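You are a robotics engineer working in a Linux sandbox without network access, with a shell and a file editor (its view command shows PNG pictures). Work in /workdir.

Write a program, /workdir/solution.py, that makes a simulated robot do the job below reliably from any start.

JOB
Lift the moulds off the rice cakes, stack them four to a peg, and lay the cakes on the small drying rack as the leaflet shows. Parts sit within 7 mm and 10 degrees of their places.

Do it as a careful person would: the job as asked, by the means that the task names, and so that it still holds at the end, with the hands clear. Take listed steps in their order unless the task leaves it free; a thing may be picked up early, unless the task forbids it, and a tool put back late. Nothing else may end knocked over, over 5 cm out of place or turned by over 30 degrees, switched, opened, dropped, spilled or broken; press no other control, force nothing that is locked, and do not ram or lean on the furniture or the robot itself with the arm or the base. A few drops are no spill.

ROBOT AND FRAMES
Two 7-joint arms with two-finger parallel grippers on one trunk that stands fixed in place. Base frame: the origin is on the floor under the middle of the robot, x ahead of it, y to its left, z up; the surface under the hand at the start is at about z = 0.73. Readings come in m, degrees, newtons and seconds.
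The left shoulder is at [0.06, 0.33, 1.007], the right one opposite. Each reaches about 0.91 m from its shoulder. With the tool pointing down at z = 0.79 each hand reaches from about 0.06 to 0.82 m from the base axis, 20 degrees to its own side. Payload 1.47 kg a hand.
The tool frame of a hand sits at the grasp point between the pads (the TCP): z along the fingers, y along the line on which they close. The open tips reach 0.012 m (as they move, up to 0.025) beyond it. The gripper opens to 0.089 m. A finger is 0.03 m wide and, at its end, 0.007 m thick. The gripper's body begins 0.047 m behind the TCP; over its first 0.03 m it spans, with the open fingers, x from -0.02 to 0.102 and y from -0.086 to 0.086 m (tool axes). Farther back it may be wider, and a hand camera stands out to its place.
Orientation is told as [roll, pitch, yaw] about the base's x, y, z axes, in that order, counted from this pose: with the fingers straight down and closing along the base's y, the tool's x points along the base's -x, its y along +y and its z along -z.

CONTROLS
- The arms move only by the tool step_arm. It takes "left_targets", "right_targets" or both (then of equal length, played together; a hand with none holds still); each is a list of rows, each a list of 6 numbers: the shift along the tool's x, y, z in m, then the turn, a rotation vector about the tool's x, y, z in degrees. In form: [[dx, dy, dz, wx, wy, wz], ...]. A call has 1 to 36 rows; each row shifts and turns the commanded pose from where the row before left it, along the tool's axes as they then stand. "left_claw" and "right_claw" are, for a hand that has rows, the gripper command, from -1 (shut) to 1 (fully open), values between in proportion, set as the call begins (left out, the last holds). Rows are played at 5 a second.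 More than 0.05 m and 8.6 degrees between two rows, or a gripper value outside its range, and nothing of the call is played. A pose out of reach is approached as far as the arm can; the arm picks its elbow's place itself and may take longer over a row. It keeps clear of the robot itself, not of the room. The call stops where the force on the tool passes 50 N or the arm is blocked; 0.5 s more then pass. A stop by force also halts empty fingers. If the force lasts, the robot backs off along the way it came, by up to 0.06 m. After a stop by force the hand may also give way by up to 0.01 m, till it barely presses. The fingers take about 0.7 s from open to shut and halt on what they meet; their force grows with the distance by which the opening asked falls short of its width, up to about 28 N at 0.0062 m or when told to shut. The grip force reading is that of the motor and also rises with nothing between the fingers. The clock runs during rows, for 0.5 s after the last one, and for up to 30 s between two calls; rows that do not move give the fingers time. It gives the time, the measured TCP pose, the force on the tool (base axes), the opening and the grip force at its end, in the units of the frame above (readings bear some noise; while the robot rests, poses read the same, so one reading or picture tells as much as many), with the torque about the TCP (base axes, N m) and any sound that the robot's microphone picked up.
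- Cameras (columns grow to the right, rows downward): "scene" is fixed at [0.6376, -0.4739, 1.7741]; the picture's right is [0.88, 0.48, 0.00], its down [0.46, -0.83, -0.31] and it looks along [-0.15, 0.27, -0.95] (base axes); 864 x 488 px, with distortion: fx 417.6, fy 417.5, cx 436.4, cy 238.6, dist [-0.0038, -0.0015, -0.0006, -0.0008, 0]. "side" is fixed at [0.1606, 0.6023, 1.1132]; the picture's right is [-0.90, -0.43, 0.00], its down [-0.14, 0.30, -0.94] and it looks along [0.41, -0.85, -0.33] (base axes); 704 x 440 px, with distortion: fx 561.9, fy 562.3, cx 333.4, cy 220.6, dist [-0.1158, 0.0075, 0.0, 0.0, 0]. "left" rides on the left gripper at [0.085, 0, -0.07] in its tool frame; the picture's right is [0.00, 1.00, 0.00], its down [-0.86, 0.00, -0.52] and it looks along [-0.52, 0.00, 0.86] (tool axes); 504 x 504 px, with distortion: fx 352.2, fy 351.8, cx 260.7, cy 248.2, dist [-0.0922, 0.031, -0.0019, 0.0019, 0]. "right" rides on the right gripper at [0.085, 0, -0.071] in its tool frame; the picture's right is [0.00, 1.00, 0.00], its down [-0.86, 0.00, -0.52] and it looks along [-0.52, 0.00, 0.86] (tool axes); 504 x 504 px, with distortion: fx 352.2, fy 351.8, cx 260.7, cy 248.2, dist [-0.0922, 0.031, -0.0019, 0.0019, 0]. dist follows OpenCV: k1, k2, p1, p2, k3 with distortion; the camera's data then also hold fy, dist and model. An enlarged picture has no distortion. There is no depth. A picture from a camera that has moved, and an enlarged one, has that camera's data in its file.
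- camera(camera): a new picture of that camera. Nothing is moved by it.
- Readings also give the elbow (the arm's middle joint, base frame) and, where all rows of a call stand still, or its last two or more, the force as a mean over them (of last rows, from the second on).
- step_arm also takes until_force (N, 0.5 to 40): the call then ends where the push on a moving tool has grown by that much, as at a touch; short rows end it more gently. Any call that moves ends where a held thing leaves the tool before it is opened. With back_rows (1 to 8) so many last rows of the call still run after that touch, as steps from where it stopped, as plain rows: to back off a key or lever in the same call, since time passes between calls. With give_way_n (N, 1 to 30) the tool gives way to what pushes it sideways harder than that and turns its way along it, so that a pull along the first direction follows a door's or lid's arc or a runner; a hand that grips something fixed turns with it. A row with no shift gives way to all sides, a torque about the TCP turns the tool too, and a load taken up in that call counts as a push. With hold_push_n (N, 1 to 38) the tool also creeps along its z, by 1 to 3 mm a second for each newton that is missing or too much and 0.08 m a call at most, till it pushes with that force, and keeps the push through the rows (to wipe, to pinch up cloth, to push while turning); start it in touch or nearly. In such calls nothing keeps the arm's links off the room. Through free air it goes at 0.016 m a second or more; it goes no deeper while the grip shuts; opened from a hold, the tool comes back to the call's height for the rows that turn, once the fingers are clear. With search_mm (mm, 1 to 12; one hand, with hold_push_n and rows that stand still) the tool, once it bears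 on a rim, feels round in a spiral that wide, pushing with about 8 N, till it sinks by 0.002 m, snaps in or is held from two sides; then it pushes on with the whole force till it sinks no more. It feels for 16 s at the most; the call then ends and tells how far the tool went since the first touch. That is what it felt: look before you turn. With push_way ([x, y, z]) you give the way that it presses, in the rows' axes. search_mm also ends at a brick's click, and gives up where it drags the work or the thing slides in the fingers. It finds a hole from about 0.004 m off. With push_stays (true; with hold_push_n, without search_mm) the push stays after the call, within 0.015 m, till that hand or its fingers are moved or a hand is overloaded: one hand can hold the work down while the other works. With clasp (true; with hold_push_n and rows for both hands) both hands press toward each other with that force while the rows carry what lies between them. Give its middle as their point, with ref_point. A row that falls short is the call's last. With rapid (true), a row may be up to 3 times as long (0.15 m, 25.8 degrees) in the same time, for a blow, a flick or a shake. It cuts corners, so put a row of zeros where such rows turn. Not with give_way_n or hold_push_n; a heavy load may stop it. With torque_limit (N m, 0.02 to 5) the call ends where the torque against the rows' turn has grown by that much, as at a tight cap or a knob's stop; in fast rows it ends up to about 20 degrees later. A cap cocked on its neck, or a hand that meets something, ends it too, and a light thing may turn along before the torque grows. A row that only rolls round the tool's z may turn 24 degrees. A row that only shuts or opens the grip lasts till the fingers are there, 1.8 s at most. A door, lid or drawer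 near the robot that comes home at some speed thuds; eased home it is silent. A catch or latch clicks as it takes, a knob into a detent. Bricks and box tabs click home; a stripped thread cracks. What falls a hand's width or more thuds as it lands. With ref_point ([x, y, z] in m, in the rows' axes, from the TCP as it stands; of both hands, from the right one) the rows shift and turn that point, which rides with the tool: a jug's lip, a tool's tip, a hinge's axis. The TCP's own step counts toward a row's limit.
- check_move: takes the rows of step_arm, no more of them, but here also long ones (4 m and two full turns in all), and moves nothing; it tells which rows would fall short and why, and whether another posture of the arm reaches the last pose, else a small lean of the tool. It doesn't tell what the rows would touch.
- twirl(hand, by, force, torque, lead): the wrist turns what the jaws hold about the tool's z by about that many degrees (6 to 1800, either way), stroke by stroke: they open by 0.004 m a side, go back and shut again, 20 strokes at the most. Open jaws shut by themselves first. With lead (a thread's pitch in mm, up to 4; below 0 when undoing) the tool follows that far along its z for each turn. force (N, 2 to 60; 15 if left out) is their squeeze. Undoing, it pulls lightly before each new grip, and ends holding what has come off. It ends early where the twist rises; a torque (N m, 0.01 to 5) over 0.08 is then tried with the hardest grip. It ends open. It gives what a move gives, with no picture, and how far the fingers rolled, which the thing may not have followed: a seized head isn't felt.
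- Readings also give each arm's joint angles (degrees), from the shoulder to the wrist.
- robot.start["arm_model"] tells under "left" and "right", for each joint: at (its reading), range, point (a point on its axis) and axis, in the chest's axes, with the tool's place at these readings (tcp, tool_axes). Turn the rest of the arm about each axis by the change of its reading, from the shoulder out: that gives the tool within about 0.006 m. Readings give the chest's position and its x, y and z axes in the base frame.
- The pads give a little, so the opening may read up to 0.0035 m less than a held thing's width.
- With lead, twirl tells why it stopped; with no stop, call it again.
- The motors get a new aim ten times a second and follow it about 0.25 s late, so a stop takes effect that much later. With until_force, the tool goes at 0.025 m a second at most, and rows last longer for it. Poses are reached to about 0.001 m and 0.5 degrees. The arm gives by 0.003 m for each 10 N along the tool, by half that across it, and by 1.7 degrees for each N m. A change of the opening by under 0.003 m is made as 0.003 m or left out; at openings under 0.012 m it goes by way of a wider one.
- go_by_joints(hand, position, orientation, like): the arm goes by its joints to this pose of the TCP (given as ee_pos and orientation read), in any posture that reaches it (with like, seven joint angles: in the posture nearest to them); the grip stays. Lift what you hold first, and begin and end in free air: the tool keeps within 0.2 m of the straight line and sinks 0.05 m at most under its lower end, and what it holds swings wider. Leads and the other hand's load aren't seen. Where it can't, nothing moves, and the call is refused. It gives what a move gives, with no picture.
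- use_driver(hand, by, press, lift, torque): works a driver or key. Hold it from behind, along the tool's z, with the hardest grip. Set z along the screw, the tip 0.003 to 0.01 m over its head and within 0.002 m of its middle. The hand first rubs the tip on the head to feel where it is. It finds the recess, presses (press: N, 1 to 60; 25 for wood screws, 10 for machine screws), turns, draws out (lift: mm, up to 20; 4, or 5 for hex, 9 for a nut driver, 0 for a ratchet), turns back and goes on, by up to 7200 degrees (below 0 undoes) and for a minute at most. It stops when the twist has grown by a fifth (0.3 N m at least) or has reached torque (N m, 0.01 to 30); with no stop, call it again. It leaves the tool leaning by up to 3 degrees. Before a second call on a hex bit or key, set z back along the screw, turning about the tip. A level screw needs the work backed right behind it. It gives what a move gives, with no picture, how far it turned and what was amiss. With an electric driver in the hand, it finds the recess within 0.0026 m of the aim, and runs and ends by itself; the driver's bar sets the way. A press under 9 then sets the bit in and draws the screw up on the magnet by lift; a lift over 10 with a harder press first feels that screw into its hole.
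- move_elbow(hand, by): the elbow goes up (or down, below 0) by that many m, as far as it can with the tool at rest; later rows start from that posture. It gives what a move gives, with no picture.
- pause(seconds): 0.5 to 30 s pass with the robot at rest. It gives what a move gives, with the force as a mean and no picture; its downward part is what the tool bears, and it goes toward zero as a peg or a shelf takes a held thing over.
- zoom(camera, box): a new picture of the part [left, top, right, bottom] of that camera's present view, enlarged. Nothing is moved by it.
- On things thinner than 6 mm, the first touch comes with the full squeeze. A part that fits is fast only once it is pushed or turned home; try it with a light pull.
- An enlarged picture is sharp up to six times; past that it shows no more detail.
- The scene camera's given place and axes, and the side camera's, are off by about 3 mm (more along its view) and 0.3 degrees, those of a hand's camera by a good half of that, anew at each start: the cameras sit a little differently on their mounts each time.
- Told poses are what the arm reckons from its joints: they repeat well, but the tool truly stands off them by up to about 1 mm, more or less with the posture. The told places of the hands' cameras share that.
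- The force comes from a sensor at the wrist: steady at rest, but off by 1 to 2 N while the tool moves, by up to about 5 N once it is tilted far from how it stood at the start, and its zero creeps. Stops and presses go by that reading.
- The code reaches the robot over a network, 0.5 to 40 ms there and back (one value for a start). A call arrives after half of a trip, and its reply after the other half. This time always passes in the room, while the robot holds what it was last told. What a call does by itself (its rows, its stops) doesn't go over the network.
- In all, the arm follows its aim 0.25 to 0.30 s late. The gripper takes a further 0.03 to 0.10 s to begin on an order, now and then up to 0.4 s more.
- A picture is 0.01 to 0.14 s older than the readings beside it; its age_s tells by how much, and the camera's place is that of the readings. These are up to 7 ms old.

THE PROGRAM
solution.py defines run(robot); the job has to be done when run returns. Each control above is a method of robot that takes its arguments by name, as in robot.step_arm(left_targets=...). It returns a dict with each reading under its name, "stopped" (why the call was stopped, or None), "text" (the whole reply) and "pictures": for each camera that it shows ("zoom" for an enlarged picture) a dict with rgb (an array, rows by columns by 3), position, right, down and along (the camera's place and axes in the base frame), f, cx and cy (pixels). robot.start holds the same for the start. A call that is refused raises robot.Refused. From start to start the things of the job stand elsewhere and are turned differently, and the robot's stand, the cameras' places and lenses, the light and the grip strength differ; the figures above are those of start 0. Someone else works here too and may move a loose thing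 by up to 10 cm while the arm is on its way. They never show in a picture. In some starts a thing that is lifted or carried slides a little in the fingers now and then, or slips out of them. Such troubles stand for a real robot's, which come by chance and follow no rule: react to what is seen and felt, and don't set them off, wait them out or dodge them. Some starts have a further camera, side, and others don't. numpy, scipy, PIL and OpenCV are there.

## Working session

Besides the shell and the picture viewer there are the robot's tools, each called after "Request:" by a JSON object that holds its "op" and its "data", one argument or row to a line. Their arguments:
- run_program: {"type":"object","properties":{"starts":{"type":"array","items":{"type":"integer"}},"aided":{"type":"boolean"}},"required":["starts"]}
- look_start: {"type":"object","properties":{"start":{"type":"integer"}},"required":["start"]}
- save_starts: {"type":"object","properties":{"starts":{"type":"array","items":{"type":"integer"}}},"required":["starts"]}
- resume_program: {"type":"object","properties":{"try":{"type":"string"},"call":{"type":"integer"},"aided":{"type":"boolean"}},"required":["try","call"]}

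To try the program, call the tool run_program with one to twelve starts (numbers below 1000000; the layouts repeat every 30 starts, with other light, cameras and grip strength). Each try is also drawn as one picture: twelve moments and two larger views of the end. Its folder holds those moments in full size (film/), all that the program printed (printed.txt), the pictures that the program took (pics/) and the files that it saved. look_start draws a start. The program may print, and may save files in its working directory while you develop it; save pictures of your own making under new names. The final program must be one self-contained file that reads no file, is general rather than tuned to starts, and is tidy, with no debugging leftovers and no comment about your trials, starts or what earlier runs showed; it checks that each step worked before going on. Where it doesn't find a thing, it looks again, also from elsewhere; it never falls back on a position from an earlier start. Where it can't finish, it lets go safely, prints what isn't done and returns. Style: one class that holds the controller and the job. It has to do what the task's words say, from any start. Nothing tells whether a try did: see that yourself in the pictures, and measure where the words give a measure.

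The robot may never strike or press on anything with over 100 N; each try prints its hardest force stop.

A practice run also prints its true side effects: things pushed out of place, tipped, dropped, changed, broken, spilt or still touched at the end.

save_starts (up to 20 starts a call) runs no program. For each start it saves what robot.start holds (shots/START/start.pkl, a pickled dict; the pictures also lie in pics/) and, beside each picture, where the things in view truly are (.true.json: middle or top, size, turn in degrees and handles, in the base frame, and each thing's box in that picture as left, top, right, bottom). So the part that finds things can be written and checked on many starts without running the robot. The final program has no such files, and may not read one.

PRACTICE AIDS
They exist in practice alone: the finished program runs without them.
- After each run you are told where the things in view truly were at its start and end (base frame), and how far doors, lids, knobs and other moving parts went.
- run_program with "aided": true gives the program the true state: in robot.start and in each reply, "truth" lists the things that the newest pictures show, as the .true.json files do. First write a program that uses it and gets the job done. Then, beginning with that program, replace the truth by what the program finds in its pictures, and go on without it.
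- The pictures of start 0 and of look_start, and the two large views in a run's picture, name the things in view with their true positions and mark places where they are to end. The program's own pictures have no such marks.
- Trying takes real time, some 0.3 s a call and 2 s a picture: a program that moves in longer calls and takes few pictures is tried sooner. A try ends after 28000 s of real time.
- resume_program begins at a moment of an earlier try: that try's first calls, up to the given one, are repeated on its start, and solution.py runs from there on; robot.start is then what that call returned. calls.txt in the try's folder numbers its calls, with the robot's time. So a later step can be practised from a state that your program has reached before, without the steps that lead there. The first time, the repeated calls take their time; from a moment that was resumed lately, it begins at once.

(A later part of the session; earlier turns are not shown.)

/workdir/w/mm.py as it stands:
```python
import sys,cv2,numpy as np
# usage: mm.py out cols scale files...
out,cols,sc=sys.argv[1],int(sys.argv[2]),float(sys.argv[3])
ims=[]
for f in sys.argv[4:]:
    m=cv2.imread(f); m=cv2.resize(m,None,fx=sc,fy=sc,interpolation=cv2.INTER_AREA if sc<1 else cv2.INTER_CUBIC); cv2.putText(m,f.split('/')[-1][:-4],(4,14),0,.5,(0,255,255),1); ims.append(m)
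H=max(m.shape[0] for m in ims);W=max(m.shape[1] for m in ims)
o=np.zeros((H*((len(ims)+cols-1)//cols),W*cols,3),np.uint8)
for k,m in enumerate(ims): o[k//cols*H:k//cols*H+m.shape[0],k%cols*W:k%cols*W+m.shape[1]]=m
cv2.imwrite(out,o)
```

```bash
cd /workdir; sed -n 640,982p solution.py
```

```text
        plan = self.sample(view, tint, points)
        plan = (plan - self.blur(plan * seen, 0.008 / step) / (self.blur(seen, 0.008 / step) + 1e-3)) * seen
        return self.match(plan, np.where(np.abs(pattern) > 0.01, pattern, 0), frame, turns, step)

    def locate_tray(self, view, place, reach, step):
        def model(cells):
            return self.outside(cells, self.TRAY_HALF, self.TRAY_CORNER) < 0

        turquoise = self.ramp(view.purple + view.warm, -0.3, -0.8)
        tray, fit = self.locate(view, turquoise, model, self.TRAY_RIM, np.r_[place, 0], reach,
                                np.arange(-90, 90, 1.5), step)
        return tray if fit > 0.3 else None

    def locate_rack(self, view, place, reach):
        def model(cells):
            mat = self.outside(cells - self.MAT_MIDDLE, self.MAT_HALF) < 0
            return (self.outside(cells, self.RACK_HALF) < 0) - 0.4 * mat

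        wood = self.ramp(view.warm, 0.0, 0.45)
        rack, _ = self.locate(view, wood, model, self.RACK_TOP, np.r_[place, 0], reach, np.arange(0, 360, 2), 0.004)
        return self.locate(view, wood, model, self.RACK_TOP, rack, 0.008, np.arange(-2, 2.1, 0.25), 0.001)

    def refine_rack(self, view):
        """Fit the rack's frame finely to its four outer edges."""
        normals = np.repeat([(1, 0), (-1, 0), (0, 1), (0, -1)], 40, 0)
        edges = self.RACK_HALF * (normals + np.tile(np.linspace(-0.95, 0.95, 40), 4)[:, None] * normals[:, ::-1])
        across = np.pad(self.to_base(self.rack, normals) - self.rack[:2], ((0, 0), (0, 1)))

        def strength(frames):
            points = self.at_height(np.array([self.to_base(frame, edges) for frame in frames]), self.RACK_TOP)
            return self.edge_strength(view, points, 0.0012 * across)

        self.set_rack(self.best_fit(strength, self.rack, (0.001, 0.001, 0.005)))

    def locate_peg(self, view, guess):
        """Where the top of a peg shows through the mould that is held over it."""
        def strength(places, gap):
            rims = self.at_height(places[:, None] + self.PEG_TOP_RADIUS * self.CIRCLE, self.PEG_TOP)
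            return self.edge_strength(view, rims, gap * np.pad(self.CIRCLE, ((0, 0), (0, 1))))

        place, fit = self.fit_edges(strength, guess, (0.003, 0.003))
        return place if fit > 0.18 and self.apart(place, guess) < 0.008 else guess

    def balance_colours(self, view, tray):
        """Take the table around a tray as this camera's neutral colour."""
        cells = self.grid(self.TRAY_HALF + 0.04, 0.004)
        band = np.abs(self.outside(cells, self.TRAY_HALF, self.TRAY_CORNER) - 0.025) < 0.01
        points = self.at_height(self.to_base(tray, cells), 0)
        band &= self.sample(view, view.free, points) > 0.99
        shifts = [float(np.median(self.sample(view, image, points)[band])) for image in (view.warm, view.purple)]
        view.warm, view.purple = view.warm - shifts[0], view.purple - shifts[1]
        self.casts[view.camera] = np.add(self.casts.get(view.camera, self.TABLE_CAST), shifts).tolist()

    def find_layout(self, view):
        """Roughly find both trays and the rack in a fixed camera's view."""
        trays = []
        for _ in range(2):
            tray = self.locate_tray(view, self.WORK_MIDDLE, self.WORK_HALF, 0.005)
            if tray is None:
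                return False
            self.balance_colours(view, tray)
            self.hide_post(view, tray[:2], 0.14, 0, self.TRAY_RIM)
            trays.append(tray)
        self.trays = sorted(trays, key=lambda tray: -tray[1])
        self.rack, fit = self.locate_rack(view, np.mean(trays, 0)[:2], 0.2)
        self.borders = [(self.rack, self.RACK_HALF)] + [(tray, self.TRAY_HALF) for tray in self.trays]
        self.wall = self.trays[1][1] - self.TRAY_HALF[1] - 0.04
        return fit > 0.15

    def set_rack(self, rack):
        for part in self.parts:
            if self.on_rack(part.place):
                part.place = self.to_base(rack, self.to_local(self.rack, part.place))
        self.rack = rack

    def mat_frame(self):
        return np.r_[self.to_base(self.rack, self.MAT_MIDDLE), self.rack[2]]

    def weave_in(self, view, margin):
        """A plan of the mat's weave with even contrast; zero where no mat shows."""
        cells = self.grid(self.MAT_HALF + margin, 0.001)
        points = self.at_height(self.to_base(self.mat_frame(), cells), self.MAT_TOP)
        light, warm, purple, free = (self.sample(view, image, points)
                                     for image in (view.light, view.warm, view.purple, view.free))
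        mat = (self.blur(warm, 2) > 0.15) & (np.abs(purple) < 0.15) & (free > 0.99)
        seen = cv2.morphologyEx(mat.astype(np.float32), cv2.MORPH_OPEN, np.ones((5, 5)))
        detail = (light - self.blur(light * seen, 3) / (self.blur(seen, 3) + 1e-3)) * seen
        return detail / np.sqrt(self.blur(detail ** 2, 6) / (self.blur(seen, 6) + 1e-3) + 1e-3), cells

    def track_rack(self, view):
        """Refine the rack's frame by its weave; tell whether it still stands where it stood."""
        mat, fit = self.match(self.weave_in(view, 0.12)[0], self.weave, self.mat_frame(),
                              np.arange(-2, 2.1, 0.5), 0.001)
        if fit < 0.3 or self.apart(mat, self.mat_frame()) > 0.01:
            return False
        self.set_rack(np.r_[self.to_base(mat, -self.MAT_MIDDLE), mat[2]])
        return True

    def survey_rack(self):
        """Find the rack by its outline from straight above, and the parts on and around it."""
        turn = 0.0
        for _ in range(4):
            view = self.look_over(self.rack[:2], 0.40, turn=turn)
            if view is None:
                break
            rack, fit = self.locate_rack(view, self.rack[:2], 0.13)
            shift, turn = self.apart(rack, self.rack), 0.0 if fit > 0.35 else 120.0
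            if fit > 0.35:
                self.set_rack(rack)
                if shift < 0.03:
                    self.refine_rack(view)
                    if self.weave is None:
                        weave, cells = self.weave_in(view, 0.01)
                        self.weave = weave * (self.outside(cells, self.MAT_HALF) < -0.004)
                    self.update_parts(view)
                    return True
        return False

    def rack_stayed(self):
        """Find the rack anew; tell whether it stands where it was thought to."""
        before = self.to_base(self.rack, self.PEGS)
        self.survey_rack()
        return self.apart(before, self.to_base(self.rack, self.PEGS)).max() < 0.01

    def survey_tray(self, index, arm=None):
        """Find a tray and its parts; with a given arm, from three sides to calibrate its camera."""
        for turn in (0.0, 120.0, 120.0):
            view = self.look_over(self.trays[index][:2], 0.31, turn=turn, only=arm)
            tray = view and self.locate_tray(view, self.trays[index][:2], 0.11, 0.004)
            if tray is not None:
                break
        else:
            return False
        self.balance_colours(view, tray)
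        views = [view]
        if arm:
            views += filter(None, [self.look_over(tray[:2], 0.20, 0.0, 0.07, turn, arm) for turn in (80.0, 170.0)])
            correction = self.calibrate(views)
            arm.mount += correction
            for other in views:
                self.remount(other, correction)
        for reach, step in ((0.06, 0.004), (0.012, 0.001)):
            closer = self.locate_tray(view, tray[:2], reach, step)
            tray = tray if closer is None else closer
        if self.apart(tray, self.trays[index]) > 0.015:
            self.parts = [part for part in self.parts if not self.in_tray(self.trays[index], part.place)]
        self.trays[index] = tray
        for other in views:
            self.update_parts(other)
        return True

    def survey(self, place):
        """Look afresh at the rack or tray under a place, or else at the table there."""
        trays = [index for index, tray in enumerate(self.trays) if self.in_tray(tray, place)]
        if self.on_rack(place):
            self.survey_rack()
        elif trays:
            self.survey_tray(trays[0])
        else:
            self.scan(place)

    def scan(self, place):
        if view := self.look_over(place, 0.31):
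            self.update_parts(view)

    def stack_in(self, view, peg):
        """The number of moulds on a peg, by the height of the grey band they make, seen from aside."""
        place = self.to_base(self.rack, self.PEGS[peg])
        way = view.position[:2] - place
        front = place + self.MOULD.radius * self.CIRCLE[np.argsort(self.CIRCLE @ way)[-7:]]
        step = 0.0005
        heights = np.arange(self.RACK_TOP - 0.008, self.PEG_TOP + 0.012, step)[:, None]
        points = self.at_height(front[:, None] + 0 * heights, heights)
        grey = self.ramp(np.median(self.sample(view, view.warm, points), 0), 0.38, 0.22).sum() * step
        slope = (np.linalg.norm(way) - self.MOULD.radius) / (view.position[2] - self.TABLE - 0.05)
        return max((grey - self.MOULD_WALL / slope) / self.MOULD.height, 0)

    def count_moulds(self, peg):
        """Confirm the count on a peg; if it seems to differ, settle it from more sides."""
        counts = []
        for turn in (0.0, 90.0, 150.0):
            view = self.look_over(self.to_base(self.rack, self.PEGS[peg]), 0.205, 0.0, 0.14, turn)
            if view and (self.track_rack(view) or self.rack_stayed()):
                counts.append(self.stack_in(view, peg))
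                self.update_parts(view)
                if abs(counts[-1] - self.stacks[peg]) < 0.4:
                    return
        if counts:
            self.stacks[peg] = round(np.median(counts))

    # ------------------------------------------------------------------ parts

    def tints(self, view):
        neutral, dull = self.ramp(np.abs(view.purple), 0.25, 0.12), self.ramp(view.light, 5.45, 5.25)
        dyed, bleached = self.ramp(view.purple, 0.08, 0.25), view.light > 5.4
        return {"dyed": np.where(bleached, cv2.dilate(dyed, np.ones((5, 5))), dyed),
                "white": neutral * self.ramp(view.warm, 0.3, 0.05) * self.ramp(view.warm, -0.6, -0.2) + view.light,
                "mould": neutral * self.ramp(view.warm, 0.02, -0.08) * self.ramp(view.warm, -0.65, -0.45) * dull}

    def outline(self, view, places, radii, low, high):
        """Points on the outlines of upright cylinders, by place, radius and direction."""
        facing = (view.position[:2] - places) @ self.CIRCLE.T > 0
        flat = places[:, None, None] + radii[:, None, None] * self.CIRCLE
        return self.at_height(flat, np.where(facing, low, high)[:, None, :, None])

    def outline_steps(self, view, tint, shape, places, base):
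        """How much a tint falls off across a part's outline, and where that outline shows."""
        top = base + shape.height
        if shape is self.MOULD:
            gaps = np.array([0.001, 0.002])
            inner = self.outline(view, places, shape.radius - gaps, top, top)
            outer = self.outline(view, places, shape.radius + gaps, base, top)
        else:
            gaps = np.array([0.001, 0.003, 0.005])
            inner, outer = (self.outline(view, places, shape.radius - 0.001 + side * gaps, base, top - 0.006)
                            for side in (-1, 1))
        seen = self.sample(view, view.free, np.hstack([inner, outer])).min(1) > 0.99
        return self.sample(view, tint, inner).mean(1) - self.sample(view, tint, outer).mean(1), seen

    def cake_kind(self, view, place, base):
        """A cake's colour, taken between the grains, where bright light does not bleach it."""
        top = self.at_height(place + np.linspace(0.003, 0.015, 7)[:, None, None] * self.CIRCLE,
                             base + self.CAKE.height)
        seen = self.sample(view, view.free, top) > 0.99
        if seen.mean() < 0.3:
            return None
        light, warm, purple = (self.sample(view, image, top)[seen] for image in (view.light, view.warm, view.purple))
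        shaded = light <= max(np.percentile(light, 15), 5.25)
        warm, purple = np.median(warm[shaded]), np.median(purple[shaded])
        if purple > 0.13:
            return "black" if purple - warm > 0.18 * (np.median(light) - 2.7) else "pink"
        return "white" if purple > -0.15 and -0.25 < warm < 0.25 else None

    def sight_radius(self, view):
        return 1.1 * (view.position[2] - self.TABLE)

    def blobs(self, view, tint, radii):
        """Places where a tint is stronger between the first two radii than between the last two."""
        step = 0.002
        places = view.position[:2] + self.grid(np.full(2, self.sight_radius(view) + 0.04), step)
        points = self.at_height(places, self.BLOB_HEIGHT)
        seen = self.sample(view, view.free, points)
        values = self.sample(view, tint, points) * seen
        distance = np.linalg.norm(self.grid((0.04, 0.04), step), axis=-1)
        means, usable = [], self.apart(places, view.position) < self.sight_radius(view)
        for inner, outer in zip(radii, radii[1:]):
            band = ((distance >= inner) & (distance < outer)).astype(np.float32)
            share = cv2.filter2D(seen, -1, band / band.sum())
            means.append(cv2.filter2D(values, -1, band / band.sum()) / (share + 1e-3))
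            usable &= share > 0.5
        score = (means[0] - means[1]) * usable
        return places[(score > 0.15) & (score == cv2.dilate(score, np.ones((17, 17))))]

    def new_part(self, view, kind, place, base, slope, quality, fallen):
        """A part counts as askew if it is not on the lowest ground under it."""
        askew = base > self.support(place + 0.02 * self.CIRCLE).min() + 0.006
        doubt = (view.position[2] - self.TABLE + self.apart(place, view.position)) / quality
        return Record(kind=kind, shape=self.shape(kind), place=place, base=base, slope=slope * askew,
                      askew=askew, fallen=fallen, doubt=doubt)

    def fit_part(self, view, name, tint, guess):
        """Fit an outline to a blob. Only a part that has gone missing can have fallen on others."""
        kind = "mould" if name == "mould" else self.cake_kind(view, guess, self.support(guess))
        if (name, kind) not in self.TINTED:
            return None
        shape, known = self.shape(kind), self.twin(Record(kind=kind, place=guess), self.parts)
        fallen = known.fallen if known else self.sought(kind)
        base, slope = self.support(guess), np.zeros(2)
        if kind != "mould":
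            cakes = [part for part in self.parts if part.kind != "mould" and fallen]
            base, slope = self.rest(guess, [cake for cake in cakes if not known or cake.base < known.base - 0.003])
        elif fallen and ((part := self.fit_fallen_mould(view, tint, guess)) or (known and known.askew)):
            return part

        def score(places):
            steps, seen = self.outline_steps(view, tint, shape, places, base)
            return (np.clip(steps, -0.3, 1) * seen).sum(-1) / (seen.sum(-1) + 5)

        upward = self.sight_ways(view, self.at_height(guess, self.BLOB_HEIGHT))[2, :2]
        place = self.best_fit(score, guess + (base - self.support(guess)) * upward, (0.003, 0.003), 4)
        steps, seen = self.outline_steps(view, tint, shape, place[None], base)
        if seen.mean() < 0.6:
            return None
        least_quartile, least_mean = self.CONTRASTS[name]
        if np.percentile(steps[seen], 25) < least_quartile or steps[seen].mean() < least_mean:
            return None
        return self.new_part(view, kind, place, base, slope, seen.mean() ** 2, fallen)

    def fit_fallen_mould(self, view, tint, guess):
        """Fit a mould that may lie at any height and slope, but not in the surface under it."""
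        start, half = self.at_height(guess, self.BLOB_HEIGHT), self.MOULD.height / 2
        ways = self.sight_ways(view, start)
        wall = (self.MOULD.radius - self.MOULD_WALL / 2) * self.CIRCLE[::3]

        def strength(tries, gap):
            middles, axes = start + tries[:, :3] @ ways, self.sloped_axes(tries[:, 3:])
            foot = middles[:, None] - half * axes[:, 2:] + wall @ axes[:, :2]
            sunk = np.clip(self.TABLE + self.support(foot) - foot[..., 2], 0, 0.01).mean(-1)
            return self.mould_edges(view, middles, axes, gap, tint) - 100 * sunk

        best, fit = max((self.fit_edges(strength, (0, 0, 0, *slope), (0.003, 0.003, 0.006, 0.15, 0.15))
                         for slope in ((0, 0), *0.5 * self.CIRCLE[::10])), key=lambda fit: fit[1])
        if fit < 2.0:
            return None
        middle = start + best[:3] @ ways
        part = self.new_part(view, "mould", middle[:2], middle[2] - half - self.TABLE, best[3:], fit / 4, fallen=True)
        if not part.askew:
            lift = min(part.base - self.support(part.place + wall), key=abs)
            part.place, part.base = part.place - lift * ways[2, :2], part.base - lift
        return part

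    def parts_in(self, view):
        found = []
        for name, tint in self.tints(view).items():
            for guess in self.blobs(view, tint, self.shape(name).bands):
                part = self.fit_part(view, name, tint, guess)
                if part and not self.twin(part, found):
                    found.append(part)
        return found

    def twin(self, part, others):
        return next((other for other in others
                     if other.kind == part.kind and self.apart(other.place, part.place) < 0.02), None)

    def in_plain_sight(self, view, part):
        points = self.outline(view, part.place[None], np.array([0.012, 0.031]), part.base, part.base + 0.015)
        return (self.apart(part.place, view.position) < self.sight_radius(view) - 0.02
                and self.sample(view, view.free, points).mean() > 0.8)

    def update_parts(self, view):
        """Take in the parts that a view shows, and forget those that it shows to be gone."""
        for peg in self.to_base(self.rack, self.PEGS):
            self.hide_post(view, peg, self.MOULD.radius + 0.002, self.RACK_TOP, self.PEG_TOP)
        found = self.parts_in(view)
        gone = [part for part in self.parts if self.in_plain_sight(view, part) and not self.twin(part, found)]
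        for new in found:
            old = self.twin(new, self.parts)
            if old is None:
                self.parts.append(new)
            elif new.doubt < 1.15 * old.doubt or self.apart(new.place, old.place) > 0.008:
                vars(old).update(vars(new))
        for part in sorted(gone, key=lambda part: -part.base):
            if not self.covered(part):
```

```bash
cd /workdir; cat runs/026_start129/pics/088_right.json; echo; cat runs/026_start129/pics/093_right.json; echo; cat w/mk.sh; cat w/dbg.py 2>/dev/null | head -120; python w/mm.py /tmp/a.png 2 1.6 runs/026_start129/pics/0{86,88,93,95}_right.png
```

```text
{"position": [0.5616, -0.1153, 0.9331], "right": [0.8718, 0.4899, 0.0005], "down": [0.4194, -0.7468, 0.5162], "along": [0.2533, -0.4498, -0.8565], "f": 352.2, "cx": 260.7, "cy": 248.2, "fy": 351.8, "dist": [-0.0922, 0.031, -0.0019, 0.0019, 0], "model": "radial", "age_s": 0.037}
{"position": [0.5628, -0.1179, 0.9322], "right": [0.8709, 0.4913, 0.0073], "down": [0.4172, -0.7473, 0.5171], "along": [0.2595, -0.4474, -0.8559], "f": 352.2, "cx": 260.7, "cy": 248.2, "fy": 351.8, "dist": [-0.0922, 0.031, -0.0019, 0.0019, 0], "model": "radial", "age_s": 0.041}
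cd /workdir; cat w/job.py w/dbg.py > solution.py

# ===== debug harness =====
import time, pickle, copy, traceback
np.set_printoptions(precision=3, suppress=True, linewidth=220)
LOG = open('log.txt', 'w', buffering=1)
def log(*a): print(*a, file=LOG)
class Debug(RiceCakeJob):
    n = 0; all_truth = {}
    def move(self, arm, *g, **k):
        ok = super().move(arm, *g, **k); r = self.reading; place, _ = self.measured(arm)
        extra = [(q, r[q]) for q in r if not q.startswith(('left_', 'right_', 'chest', 'stopped')) and 'allow' not in q and q not in ('text', 'clock', 'pictures', 'truth')]
        log(f"    mv {arm.name[0]} t={r['clock']} {g[-1]} {'ok' if ok else 'SHORT'} err{((place - g[-1][:3]) * 1000).round(1)} F{self.read(arm, 'wrist_force')} w{self.read(arm, 'grip_width')} g{self.read(arm, 'grasp_force')} J{np.round(self.read(arm, 'joint angles')).astype(int)}", k, r['stopped'] or '', extra or '')
        return ok
    def set_jaws(self, arm, o):
        super().set_jaws(arm, o); log(f"    jaws w{self.read(arm, 'grip_width')} g{self.read(arm, 'grasp_force')} F{self.read(arm, 'wrist_force')}")
    def look(self, arm):
        v = super().look(arm); self.n += 1; r = self.reading; p = dict(r['pictures'][arm.name]); rgb = p.pop('rgb')
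        tag = traceback.extract_stack()[-2].name
        cv2.imwrite(f'{self.n:03d}_{tag}.jpg', rgb[..., ::-1], [cv2.IMWRITE_JPEG_QUALITY, 97, cv2.IMWRITE_JPEG_SAMPLING_FACTOR, cv2.IMWRITE_JPEG_SAMPLING_FACTOR_444])
        state = {k: getattr(self, k) for k in ('trays', 'borders', 'parts', 'casts', 'stacks', 'rack', 'held', 'arms')}
        pickle.dump(dict(p, cur={k: x for k, x in r.items() if k not in ('pictures', 'arm_model')}, truth=r.get('truth'), hand=arm.name, tag=tag, state=state), open(f'{self.n:03d}_{tag}.pkl', 'wb'))
        note = ''
        if r.get('truth'):
            self.all_truth = {k: t for k, t in self.all_truth.items() if not any(self.apart(np.array(u['centre']), np.array(t['centre'])) < .02 for u in r['truth'])} | {(t['name'], tuple(t['centre'])): t for t in r['truth']}
            for t in r['truth']:
                c = np.array(t['centre'])
                if 'rack' in t['name']: self.true_rack = np.r_[c[:2], np.radians(t['yaw'])]
                elif np.linalg.norm(c - v.tcp) < 0.045 and self.held: note += f" true-in-hand {t['name'][:5]} {((c - v.tcp) @ v.tool * 1000).round(1)} tilt {t['tilt']}"
        log(f'  look {self.n} {tag} {arm.name}' + note)
        return v
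    def match(self, image, pattern, frame, turns, step):
        f, q = super().match(image, pattern, frame, turns, step); self.lastfit = q
        if pattern is self.weave: log(f'    weave fit {q:.2f} shift {((f[:2] - frame[:2]) * 1000).round(1)} {np.degrees(f[2] - frame[2]):.1f}')
        else: log(f'    outline {f} fit {q:.2f}')
        return f, q
    def update_parts(self, v):
        before = list(self.parts); super().update_parts(v)
        if self.weave is not None and not hasattr(self, 'saved'): self.saved = 1; np.save('weave.npy', self.weave)
        new = [p for p in self.parts if not any(p is q for q in before)]; gone = [p for p in before if not any(p is q for q in self.parts)]
        f = lambda L: ' '.join(f'{p.kind}{p.place}' + (f'ASKEW(b{p.base * 1000:.0f} s{p.slope.round(2)})' if p.askew else '') for p in L)
        odd = [p for p in before if p.askew]
        if odd: log('    askew', f(odd))
        if new or gone: log('    parts', '+ ' + f(new) if new else '', '- ' + f(gone) if gone else '')
    def find_layout(self, v):
        r = super().find_layout(v); log('  find_layout', r, self.rack, self.trays)
        if ZOOM and r and v.camera == 'scene':
            c = self.project(v, self.at_height(self.rack[:2] + (0.2, 0), 0.06))
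            try: cv2.imwrite('leaf.png', self.robot.zoom(camera='scene', box=[int(c[0] - 70), max(int(c[1] - 55), 0), int(c[0] + 70), int(c[1] + 55)])['pictures']['zoom']['rgb'][..., ::-1])
            except Exception as e: log('zoom', e)
        return r
    def still_held(self, v):
        r = super().still_held(v)
        if not r: log('LOST', self.held.kind)
        return r
    def measure_held_mould(self, v):
        was = np.r_[self.held.offset * 1000, self.held.tilt, self.held.roll].round(1); super().measure_held_mould(v); log('    in hand', was, '->', np.r_[self.held.offset * 1000, self.held.tilt, self.held.roll].round(1))
    drops = 0
    def deliver(self, slot):
        if not hasattr(self, 'rng'): self.rng = np.random.default_rng(int(self.robot.start['pictures']['scene']['rgb'].sum()))
        pose = self.put_pose(self.spot(slot)); arm = self.held.arm
        if pose is not None and self.drops < MAX_DROPS and self.rng.random() < DROP:
            self.drops += 1; share = float(np.clip(self.rng.uniform(-0.4, 1.3), 0, 1))
            self.move(arm, arm.pose + share * (self.raised(pose) - arm.pose)); log('DROP', self.held.kind, arm.pose, 'share %.2f' % share)
            self.set_jaws(arm, self.held.shape.loose); self.set_jaws(arm, self.held.shape.tight)
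            self.check_load()
            if not self.held: return False
        r = super().deliver(slot); log('  deliver ->', r); return r
    def locate_peg(self, v, g):
        r = super().locate_peg(v, g); log('    peg top', ((r - g) * 1000).round(1), 'NOT FOUND' if r is g else ''); return r
    def transfer(self, r):
        log(f'TRANSFER {r.part.kind} {r.part.place}{" ASKEW" * int(r.part.askew)} off {(r.offset * 1000).round(1)} {r.arm.name} cost {r.cost:.1f} pose {r.pose} slot {r.slot and r.slot.local} t={self.reading["clock"]}')
        true = [np.array(t['centre'][:2]) for t in self.all_truth.values() if r.part.kind[:4] in t['name'] and self.apart(np.array(t['centre']), r.part.place) < .015]
        was = r.part.place; super().transfer(r)
        if true: log('  PICK err planned', ((was - true[0]) * 1000).round(1), 'final', ((r.part.place - true[0]) * 1000).round(1))
        if r.slot and r.slot.kind != 'mould':
            s = self.spot(r.slot).place; near = [p for p in self.parts if self.apart(p.place, s) < 0.03]
            true = [(self.to_local(self.true_rack, np.array(t['centre'])) - r.slot.local, t['tilt']) for t in self.reading.get('truth') or [] if 'cake' in t['name'] and self.apart(np.array(t['centre']), s) < 0.03]
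            log('  RESULT seen', [((self.to_local(self.rack, p.place) - r.slot.local) * 1000).round(1) for p in near], 'true', [((e * 1000).round(1), t) for e, t in true])
def wrap(name):
    def f(self, *a, **k):
        if name in ('search', 'inspect', 'set_aside', 'survey_rack', 'plan_clearing', 'survey'): log(name.upper(), a)
        r = getattr(RiceCakeJob, name)(self, *a, **k); log(f'  {name} -> {(r * 1000).round(1) if name == "calibrate" else bool(r) if name == "plan_clearing" else r}', self.stacks if name == 'count_moulds' else ''); return r
    setattr(Debug, name, f)
for name in ('pick', 'count_moulds', 'search', 'inspect', 'set_aside', 'survey_rack', 'survey_tray', 'raise_elbow', 'calibrate', 'stack_in', 'plan_clearing', 'survey', 'approach'): wrap(name)
def run(robot):
    j = Debug(robot)
    try: j.run()
    except Exception: log(traceback.format_exc()); print(traceback.format_exc()[-600:])
    log('END', j.reading['clock'], [(s.kind[0], ((j.to_local(j.rack, p.place) - s.local) * 1000).round(1).tolist()) for s in j.slots if s.kind != 'mould' and (p := j.occupant(s))])
ZOOM = None
DROP, MAX_DROPS = 0.0, 5
```

View /tmp/a.png

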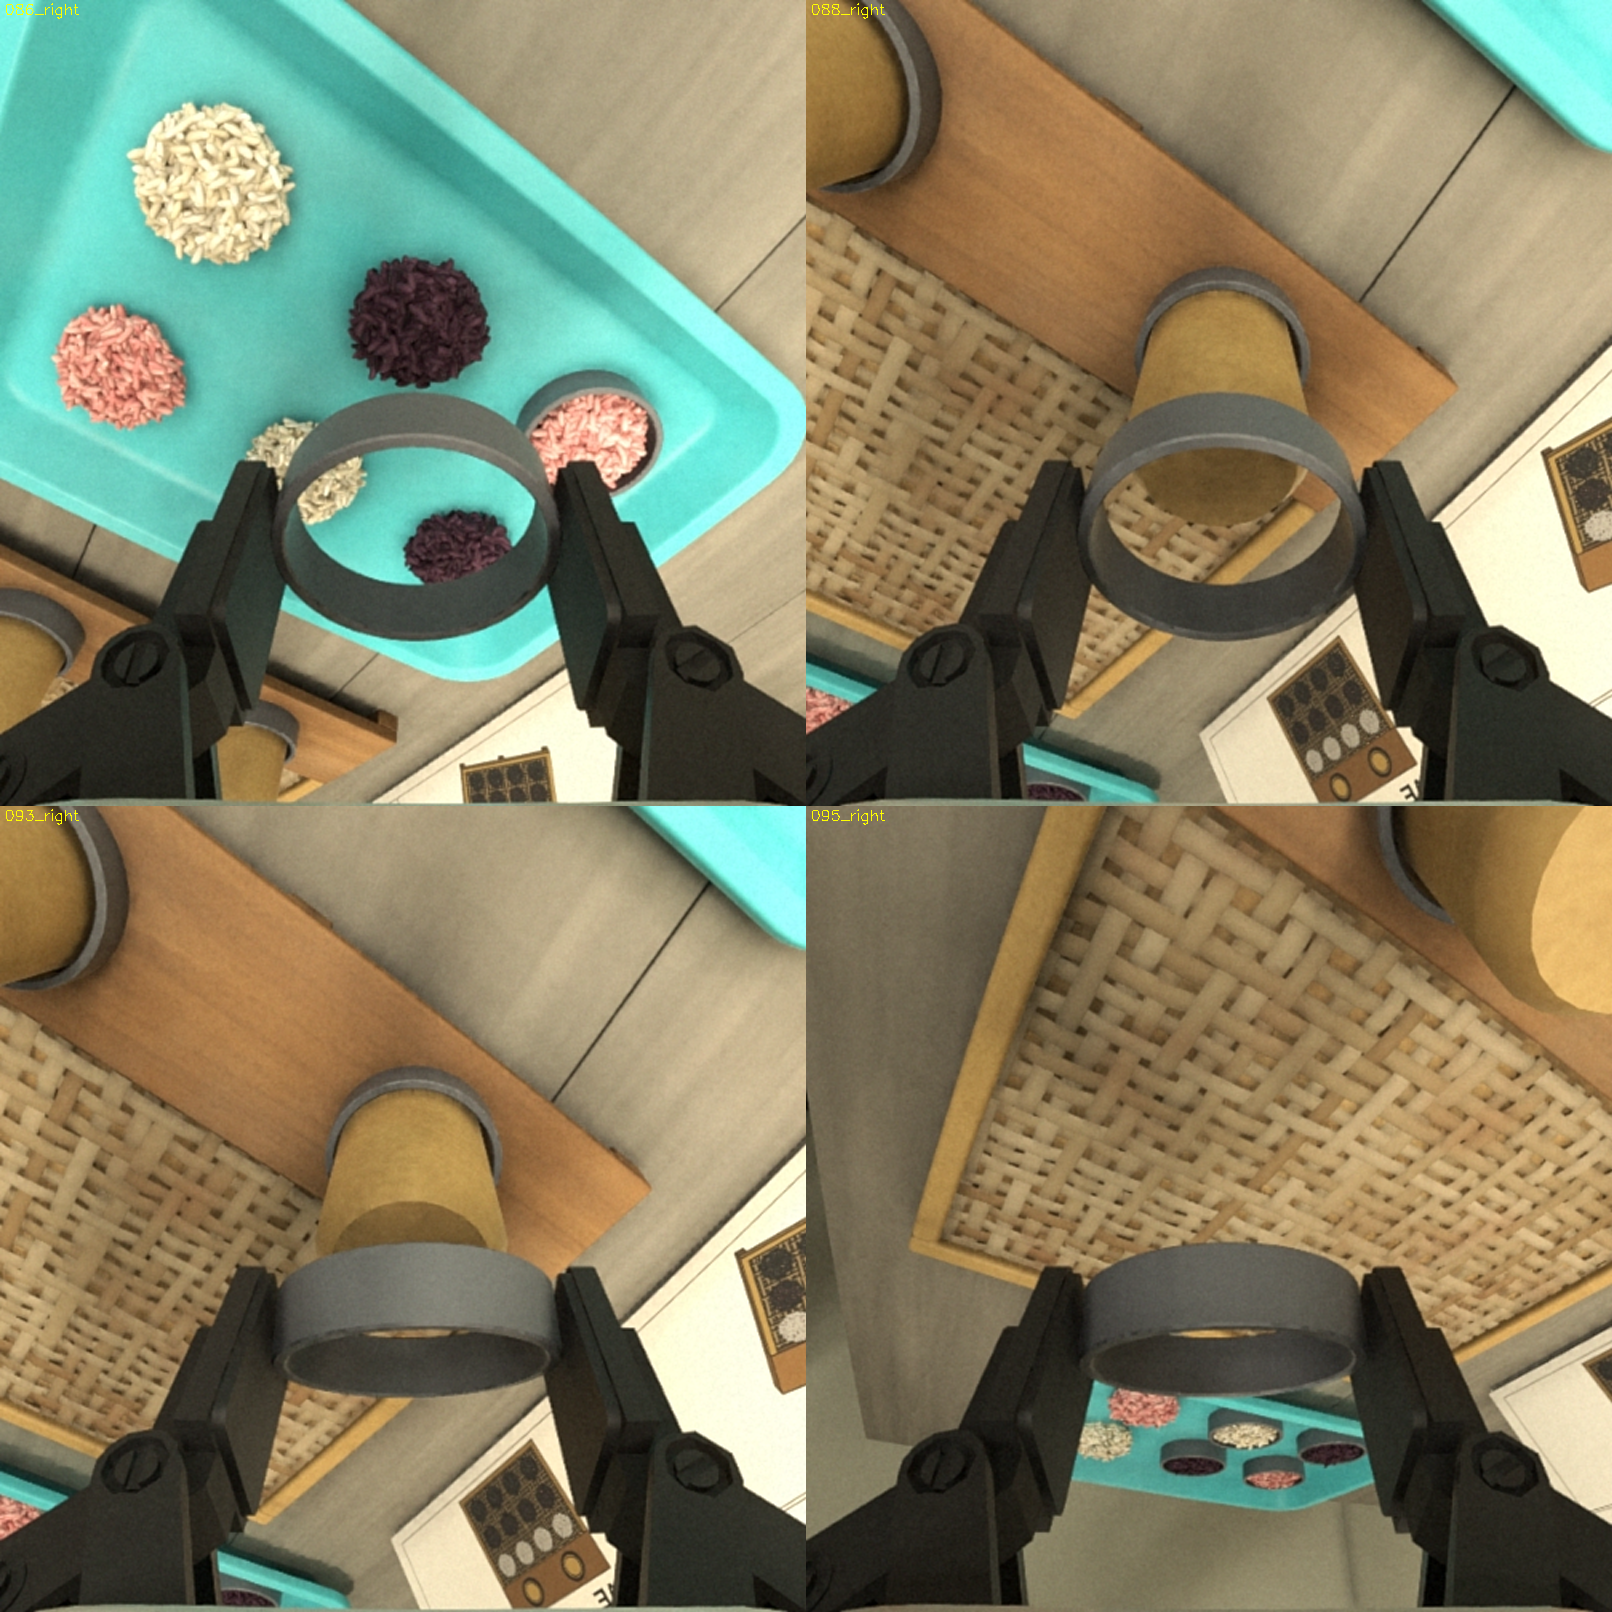

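```bash
cd /workdir; python - <<'E'
import cv2
for f in ('w/leaf.png','w/leaf_c.png','w/leaf_s.png','runs/026_start129/film.png'): print(f,cv2.imread(f).shape)
E
```

```text
w/leaf.png (1900, 3100, 3)
w/leaf_c.png (1000, 1660, 3)
w/leaf_s.png (950, 1550, 3)
runs/026_start129/film.png (1000, 1280, 3)
```

View /workdir/w/leaf.png

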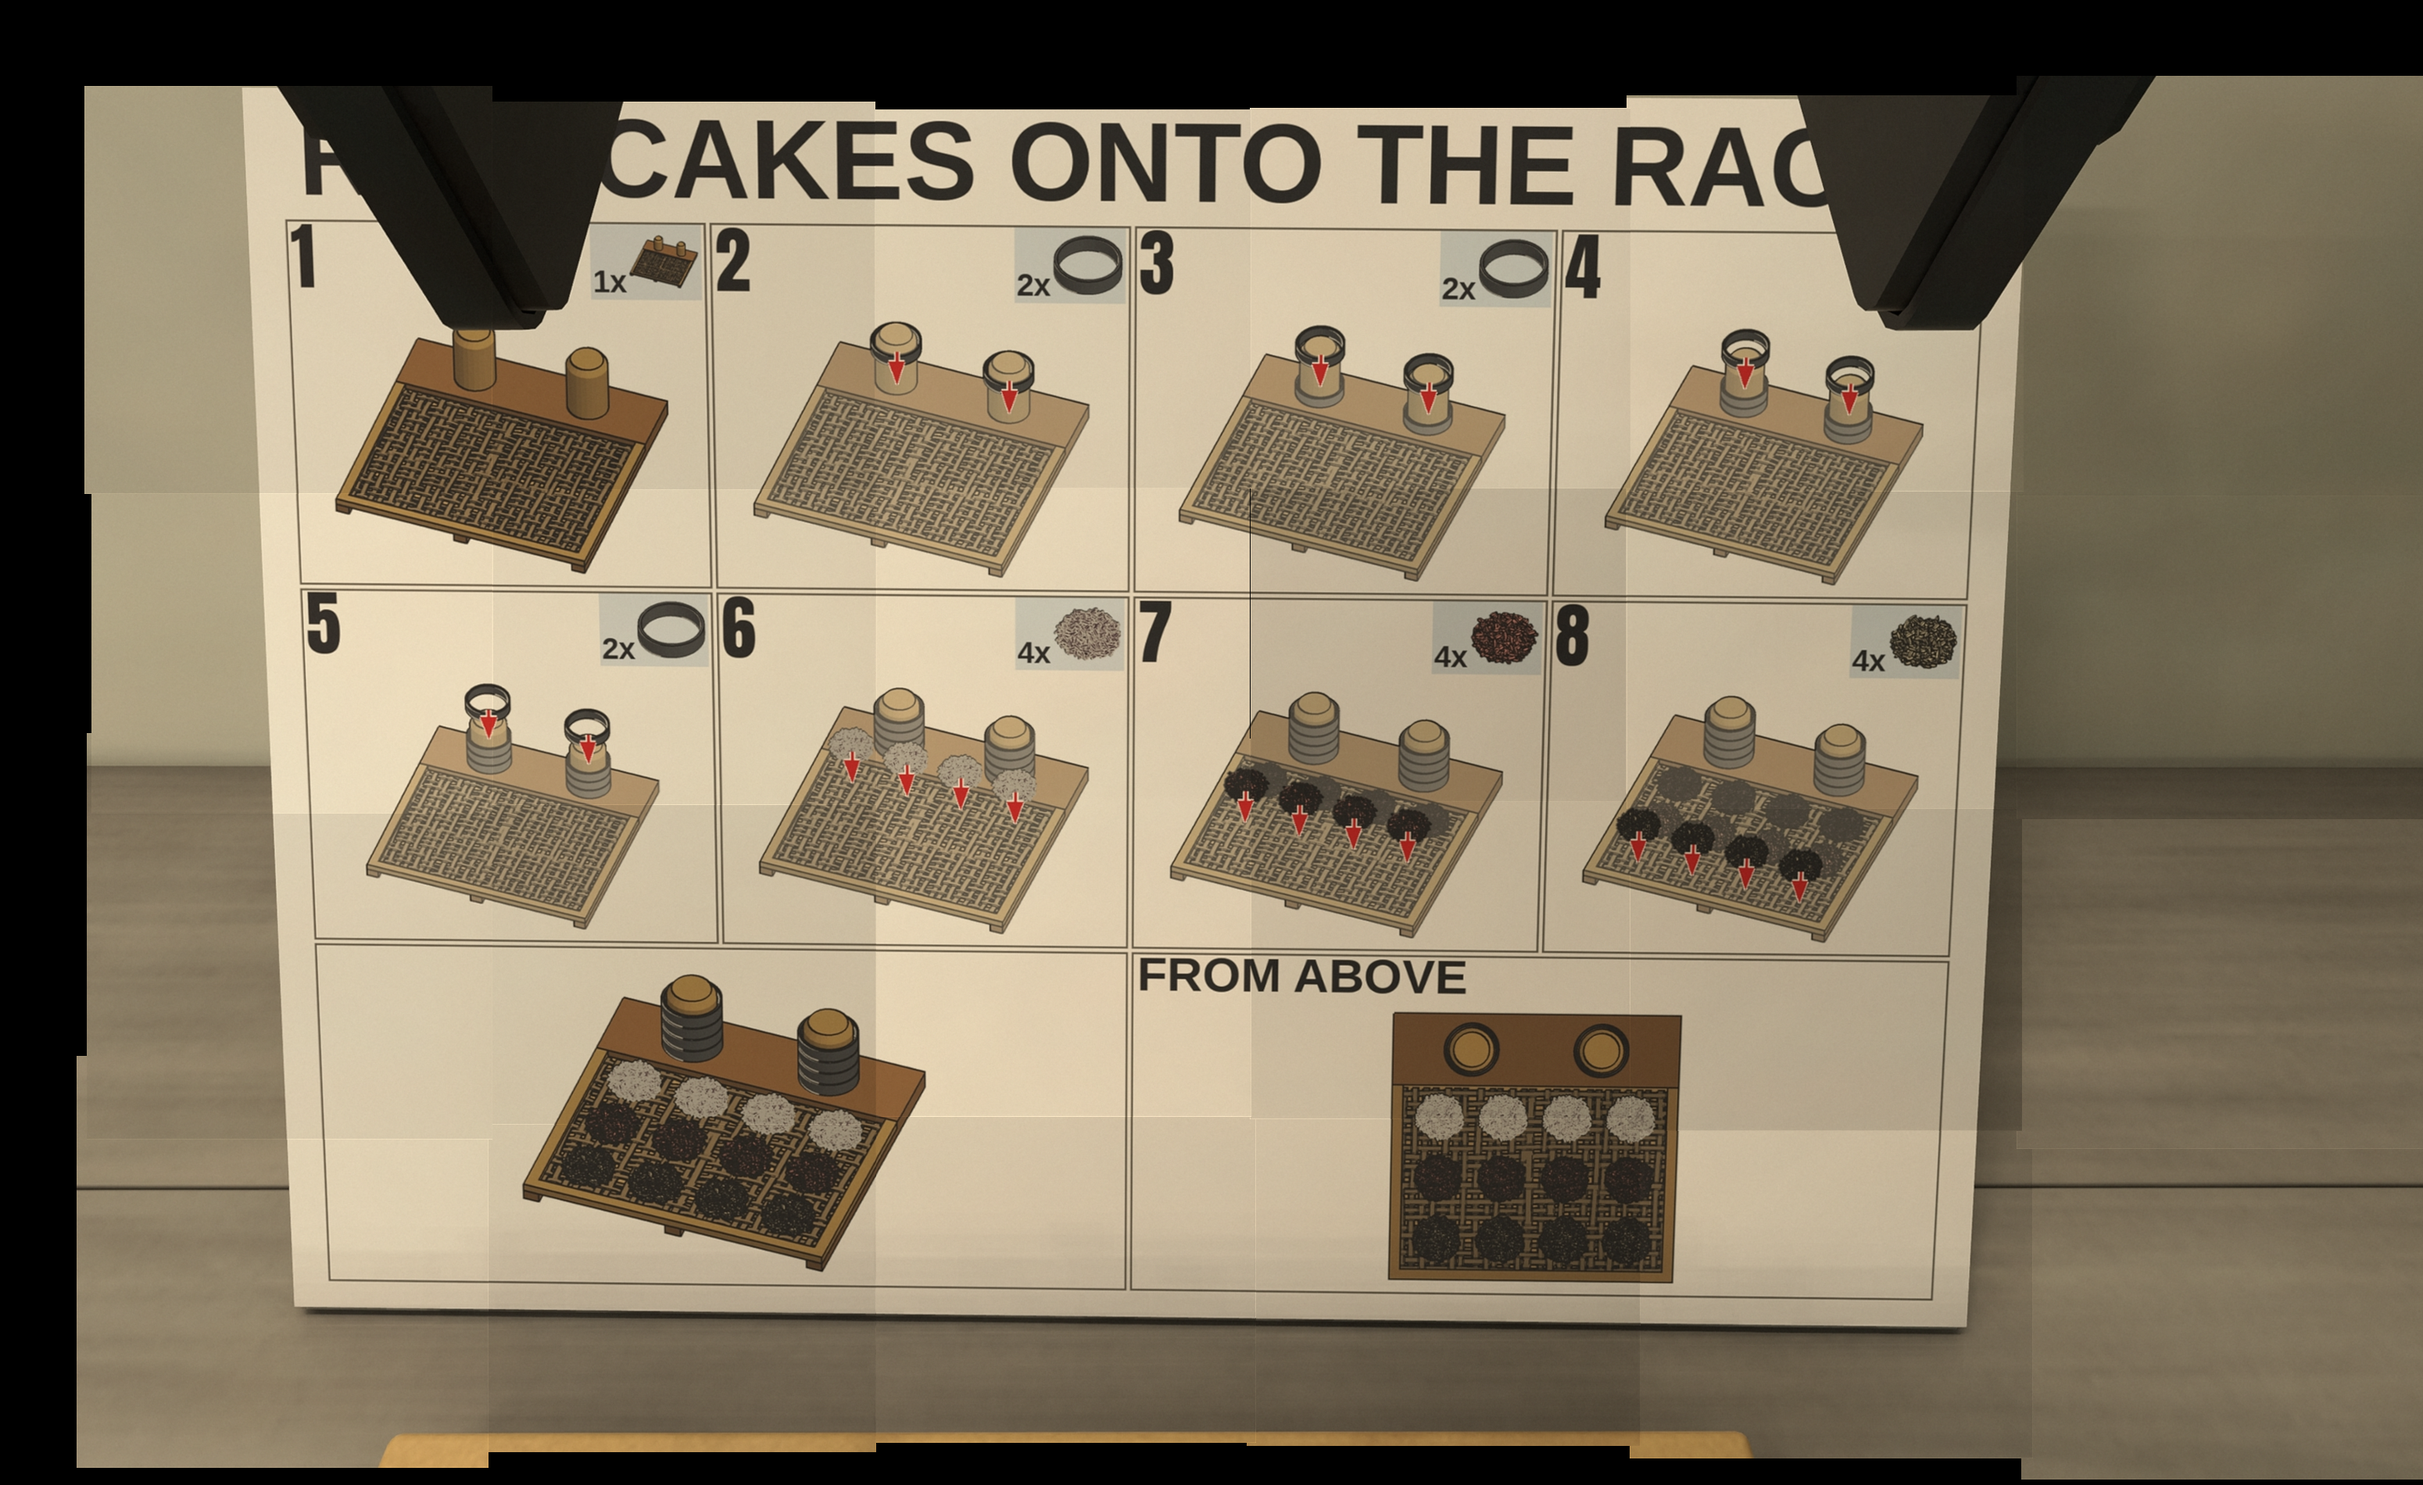

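View /workdir/runs/026_start129/film.png

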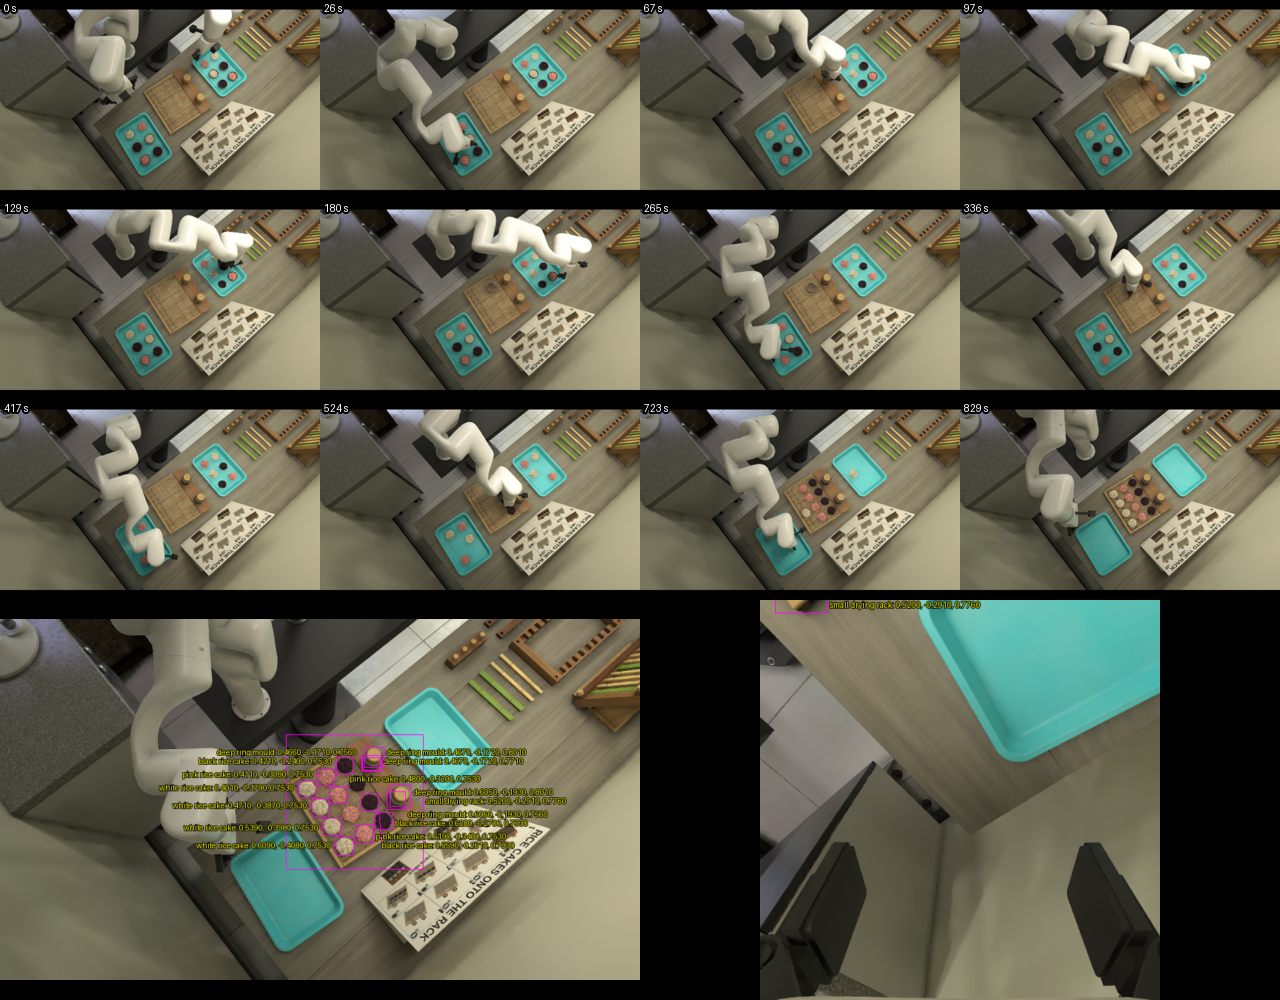

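```bash
cd /workdir; python - <<'E'
import cv2,numpy as np
m=cv2.imread('w/leaf.png'); s=3100/2464
def crop(x,y,w,h,k): return cv2.resize(m[int(y*s):int((y+h)*s),int(x*s):int((x+w)*s)],None,fx=k,fy=k,interpolation=cv2.INTER_CUBIC)
a=np.hstack([cv2.resize(crop(x,y,84,70,5),(530,440)) for x,y in ((1063,610),(1488,614),(1914,618))])
b=cv2.resize(crop(1630,750,310,170,4),(1590,872))
o=np.vstack([a,b]).astype(np.float32); o=np.clip((o/255)**0.8*300,0,255)
cv2.imwrite('/tmp/a.png',o)
E
```

```text
[ WARN:0@0.247] global loadsave.cpp:1063 imwrite_ Unsupported depth image for selected encoder is fallbacked to CV_8U.
```

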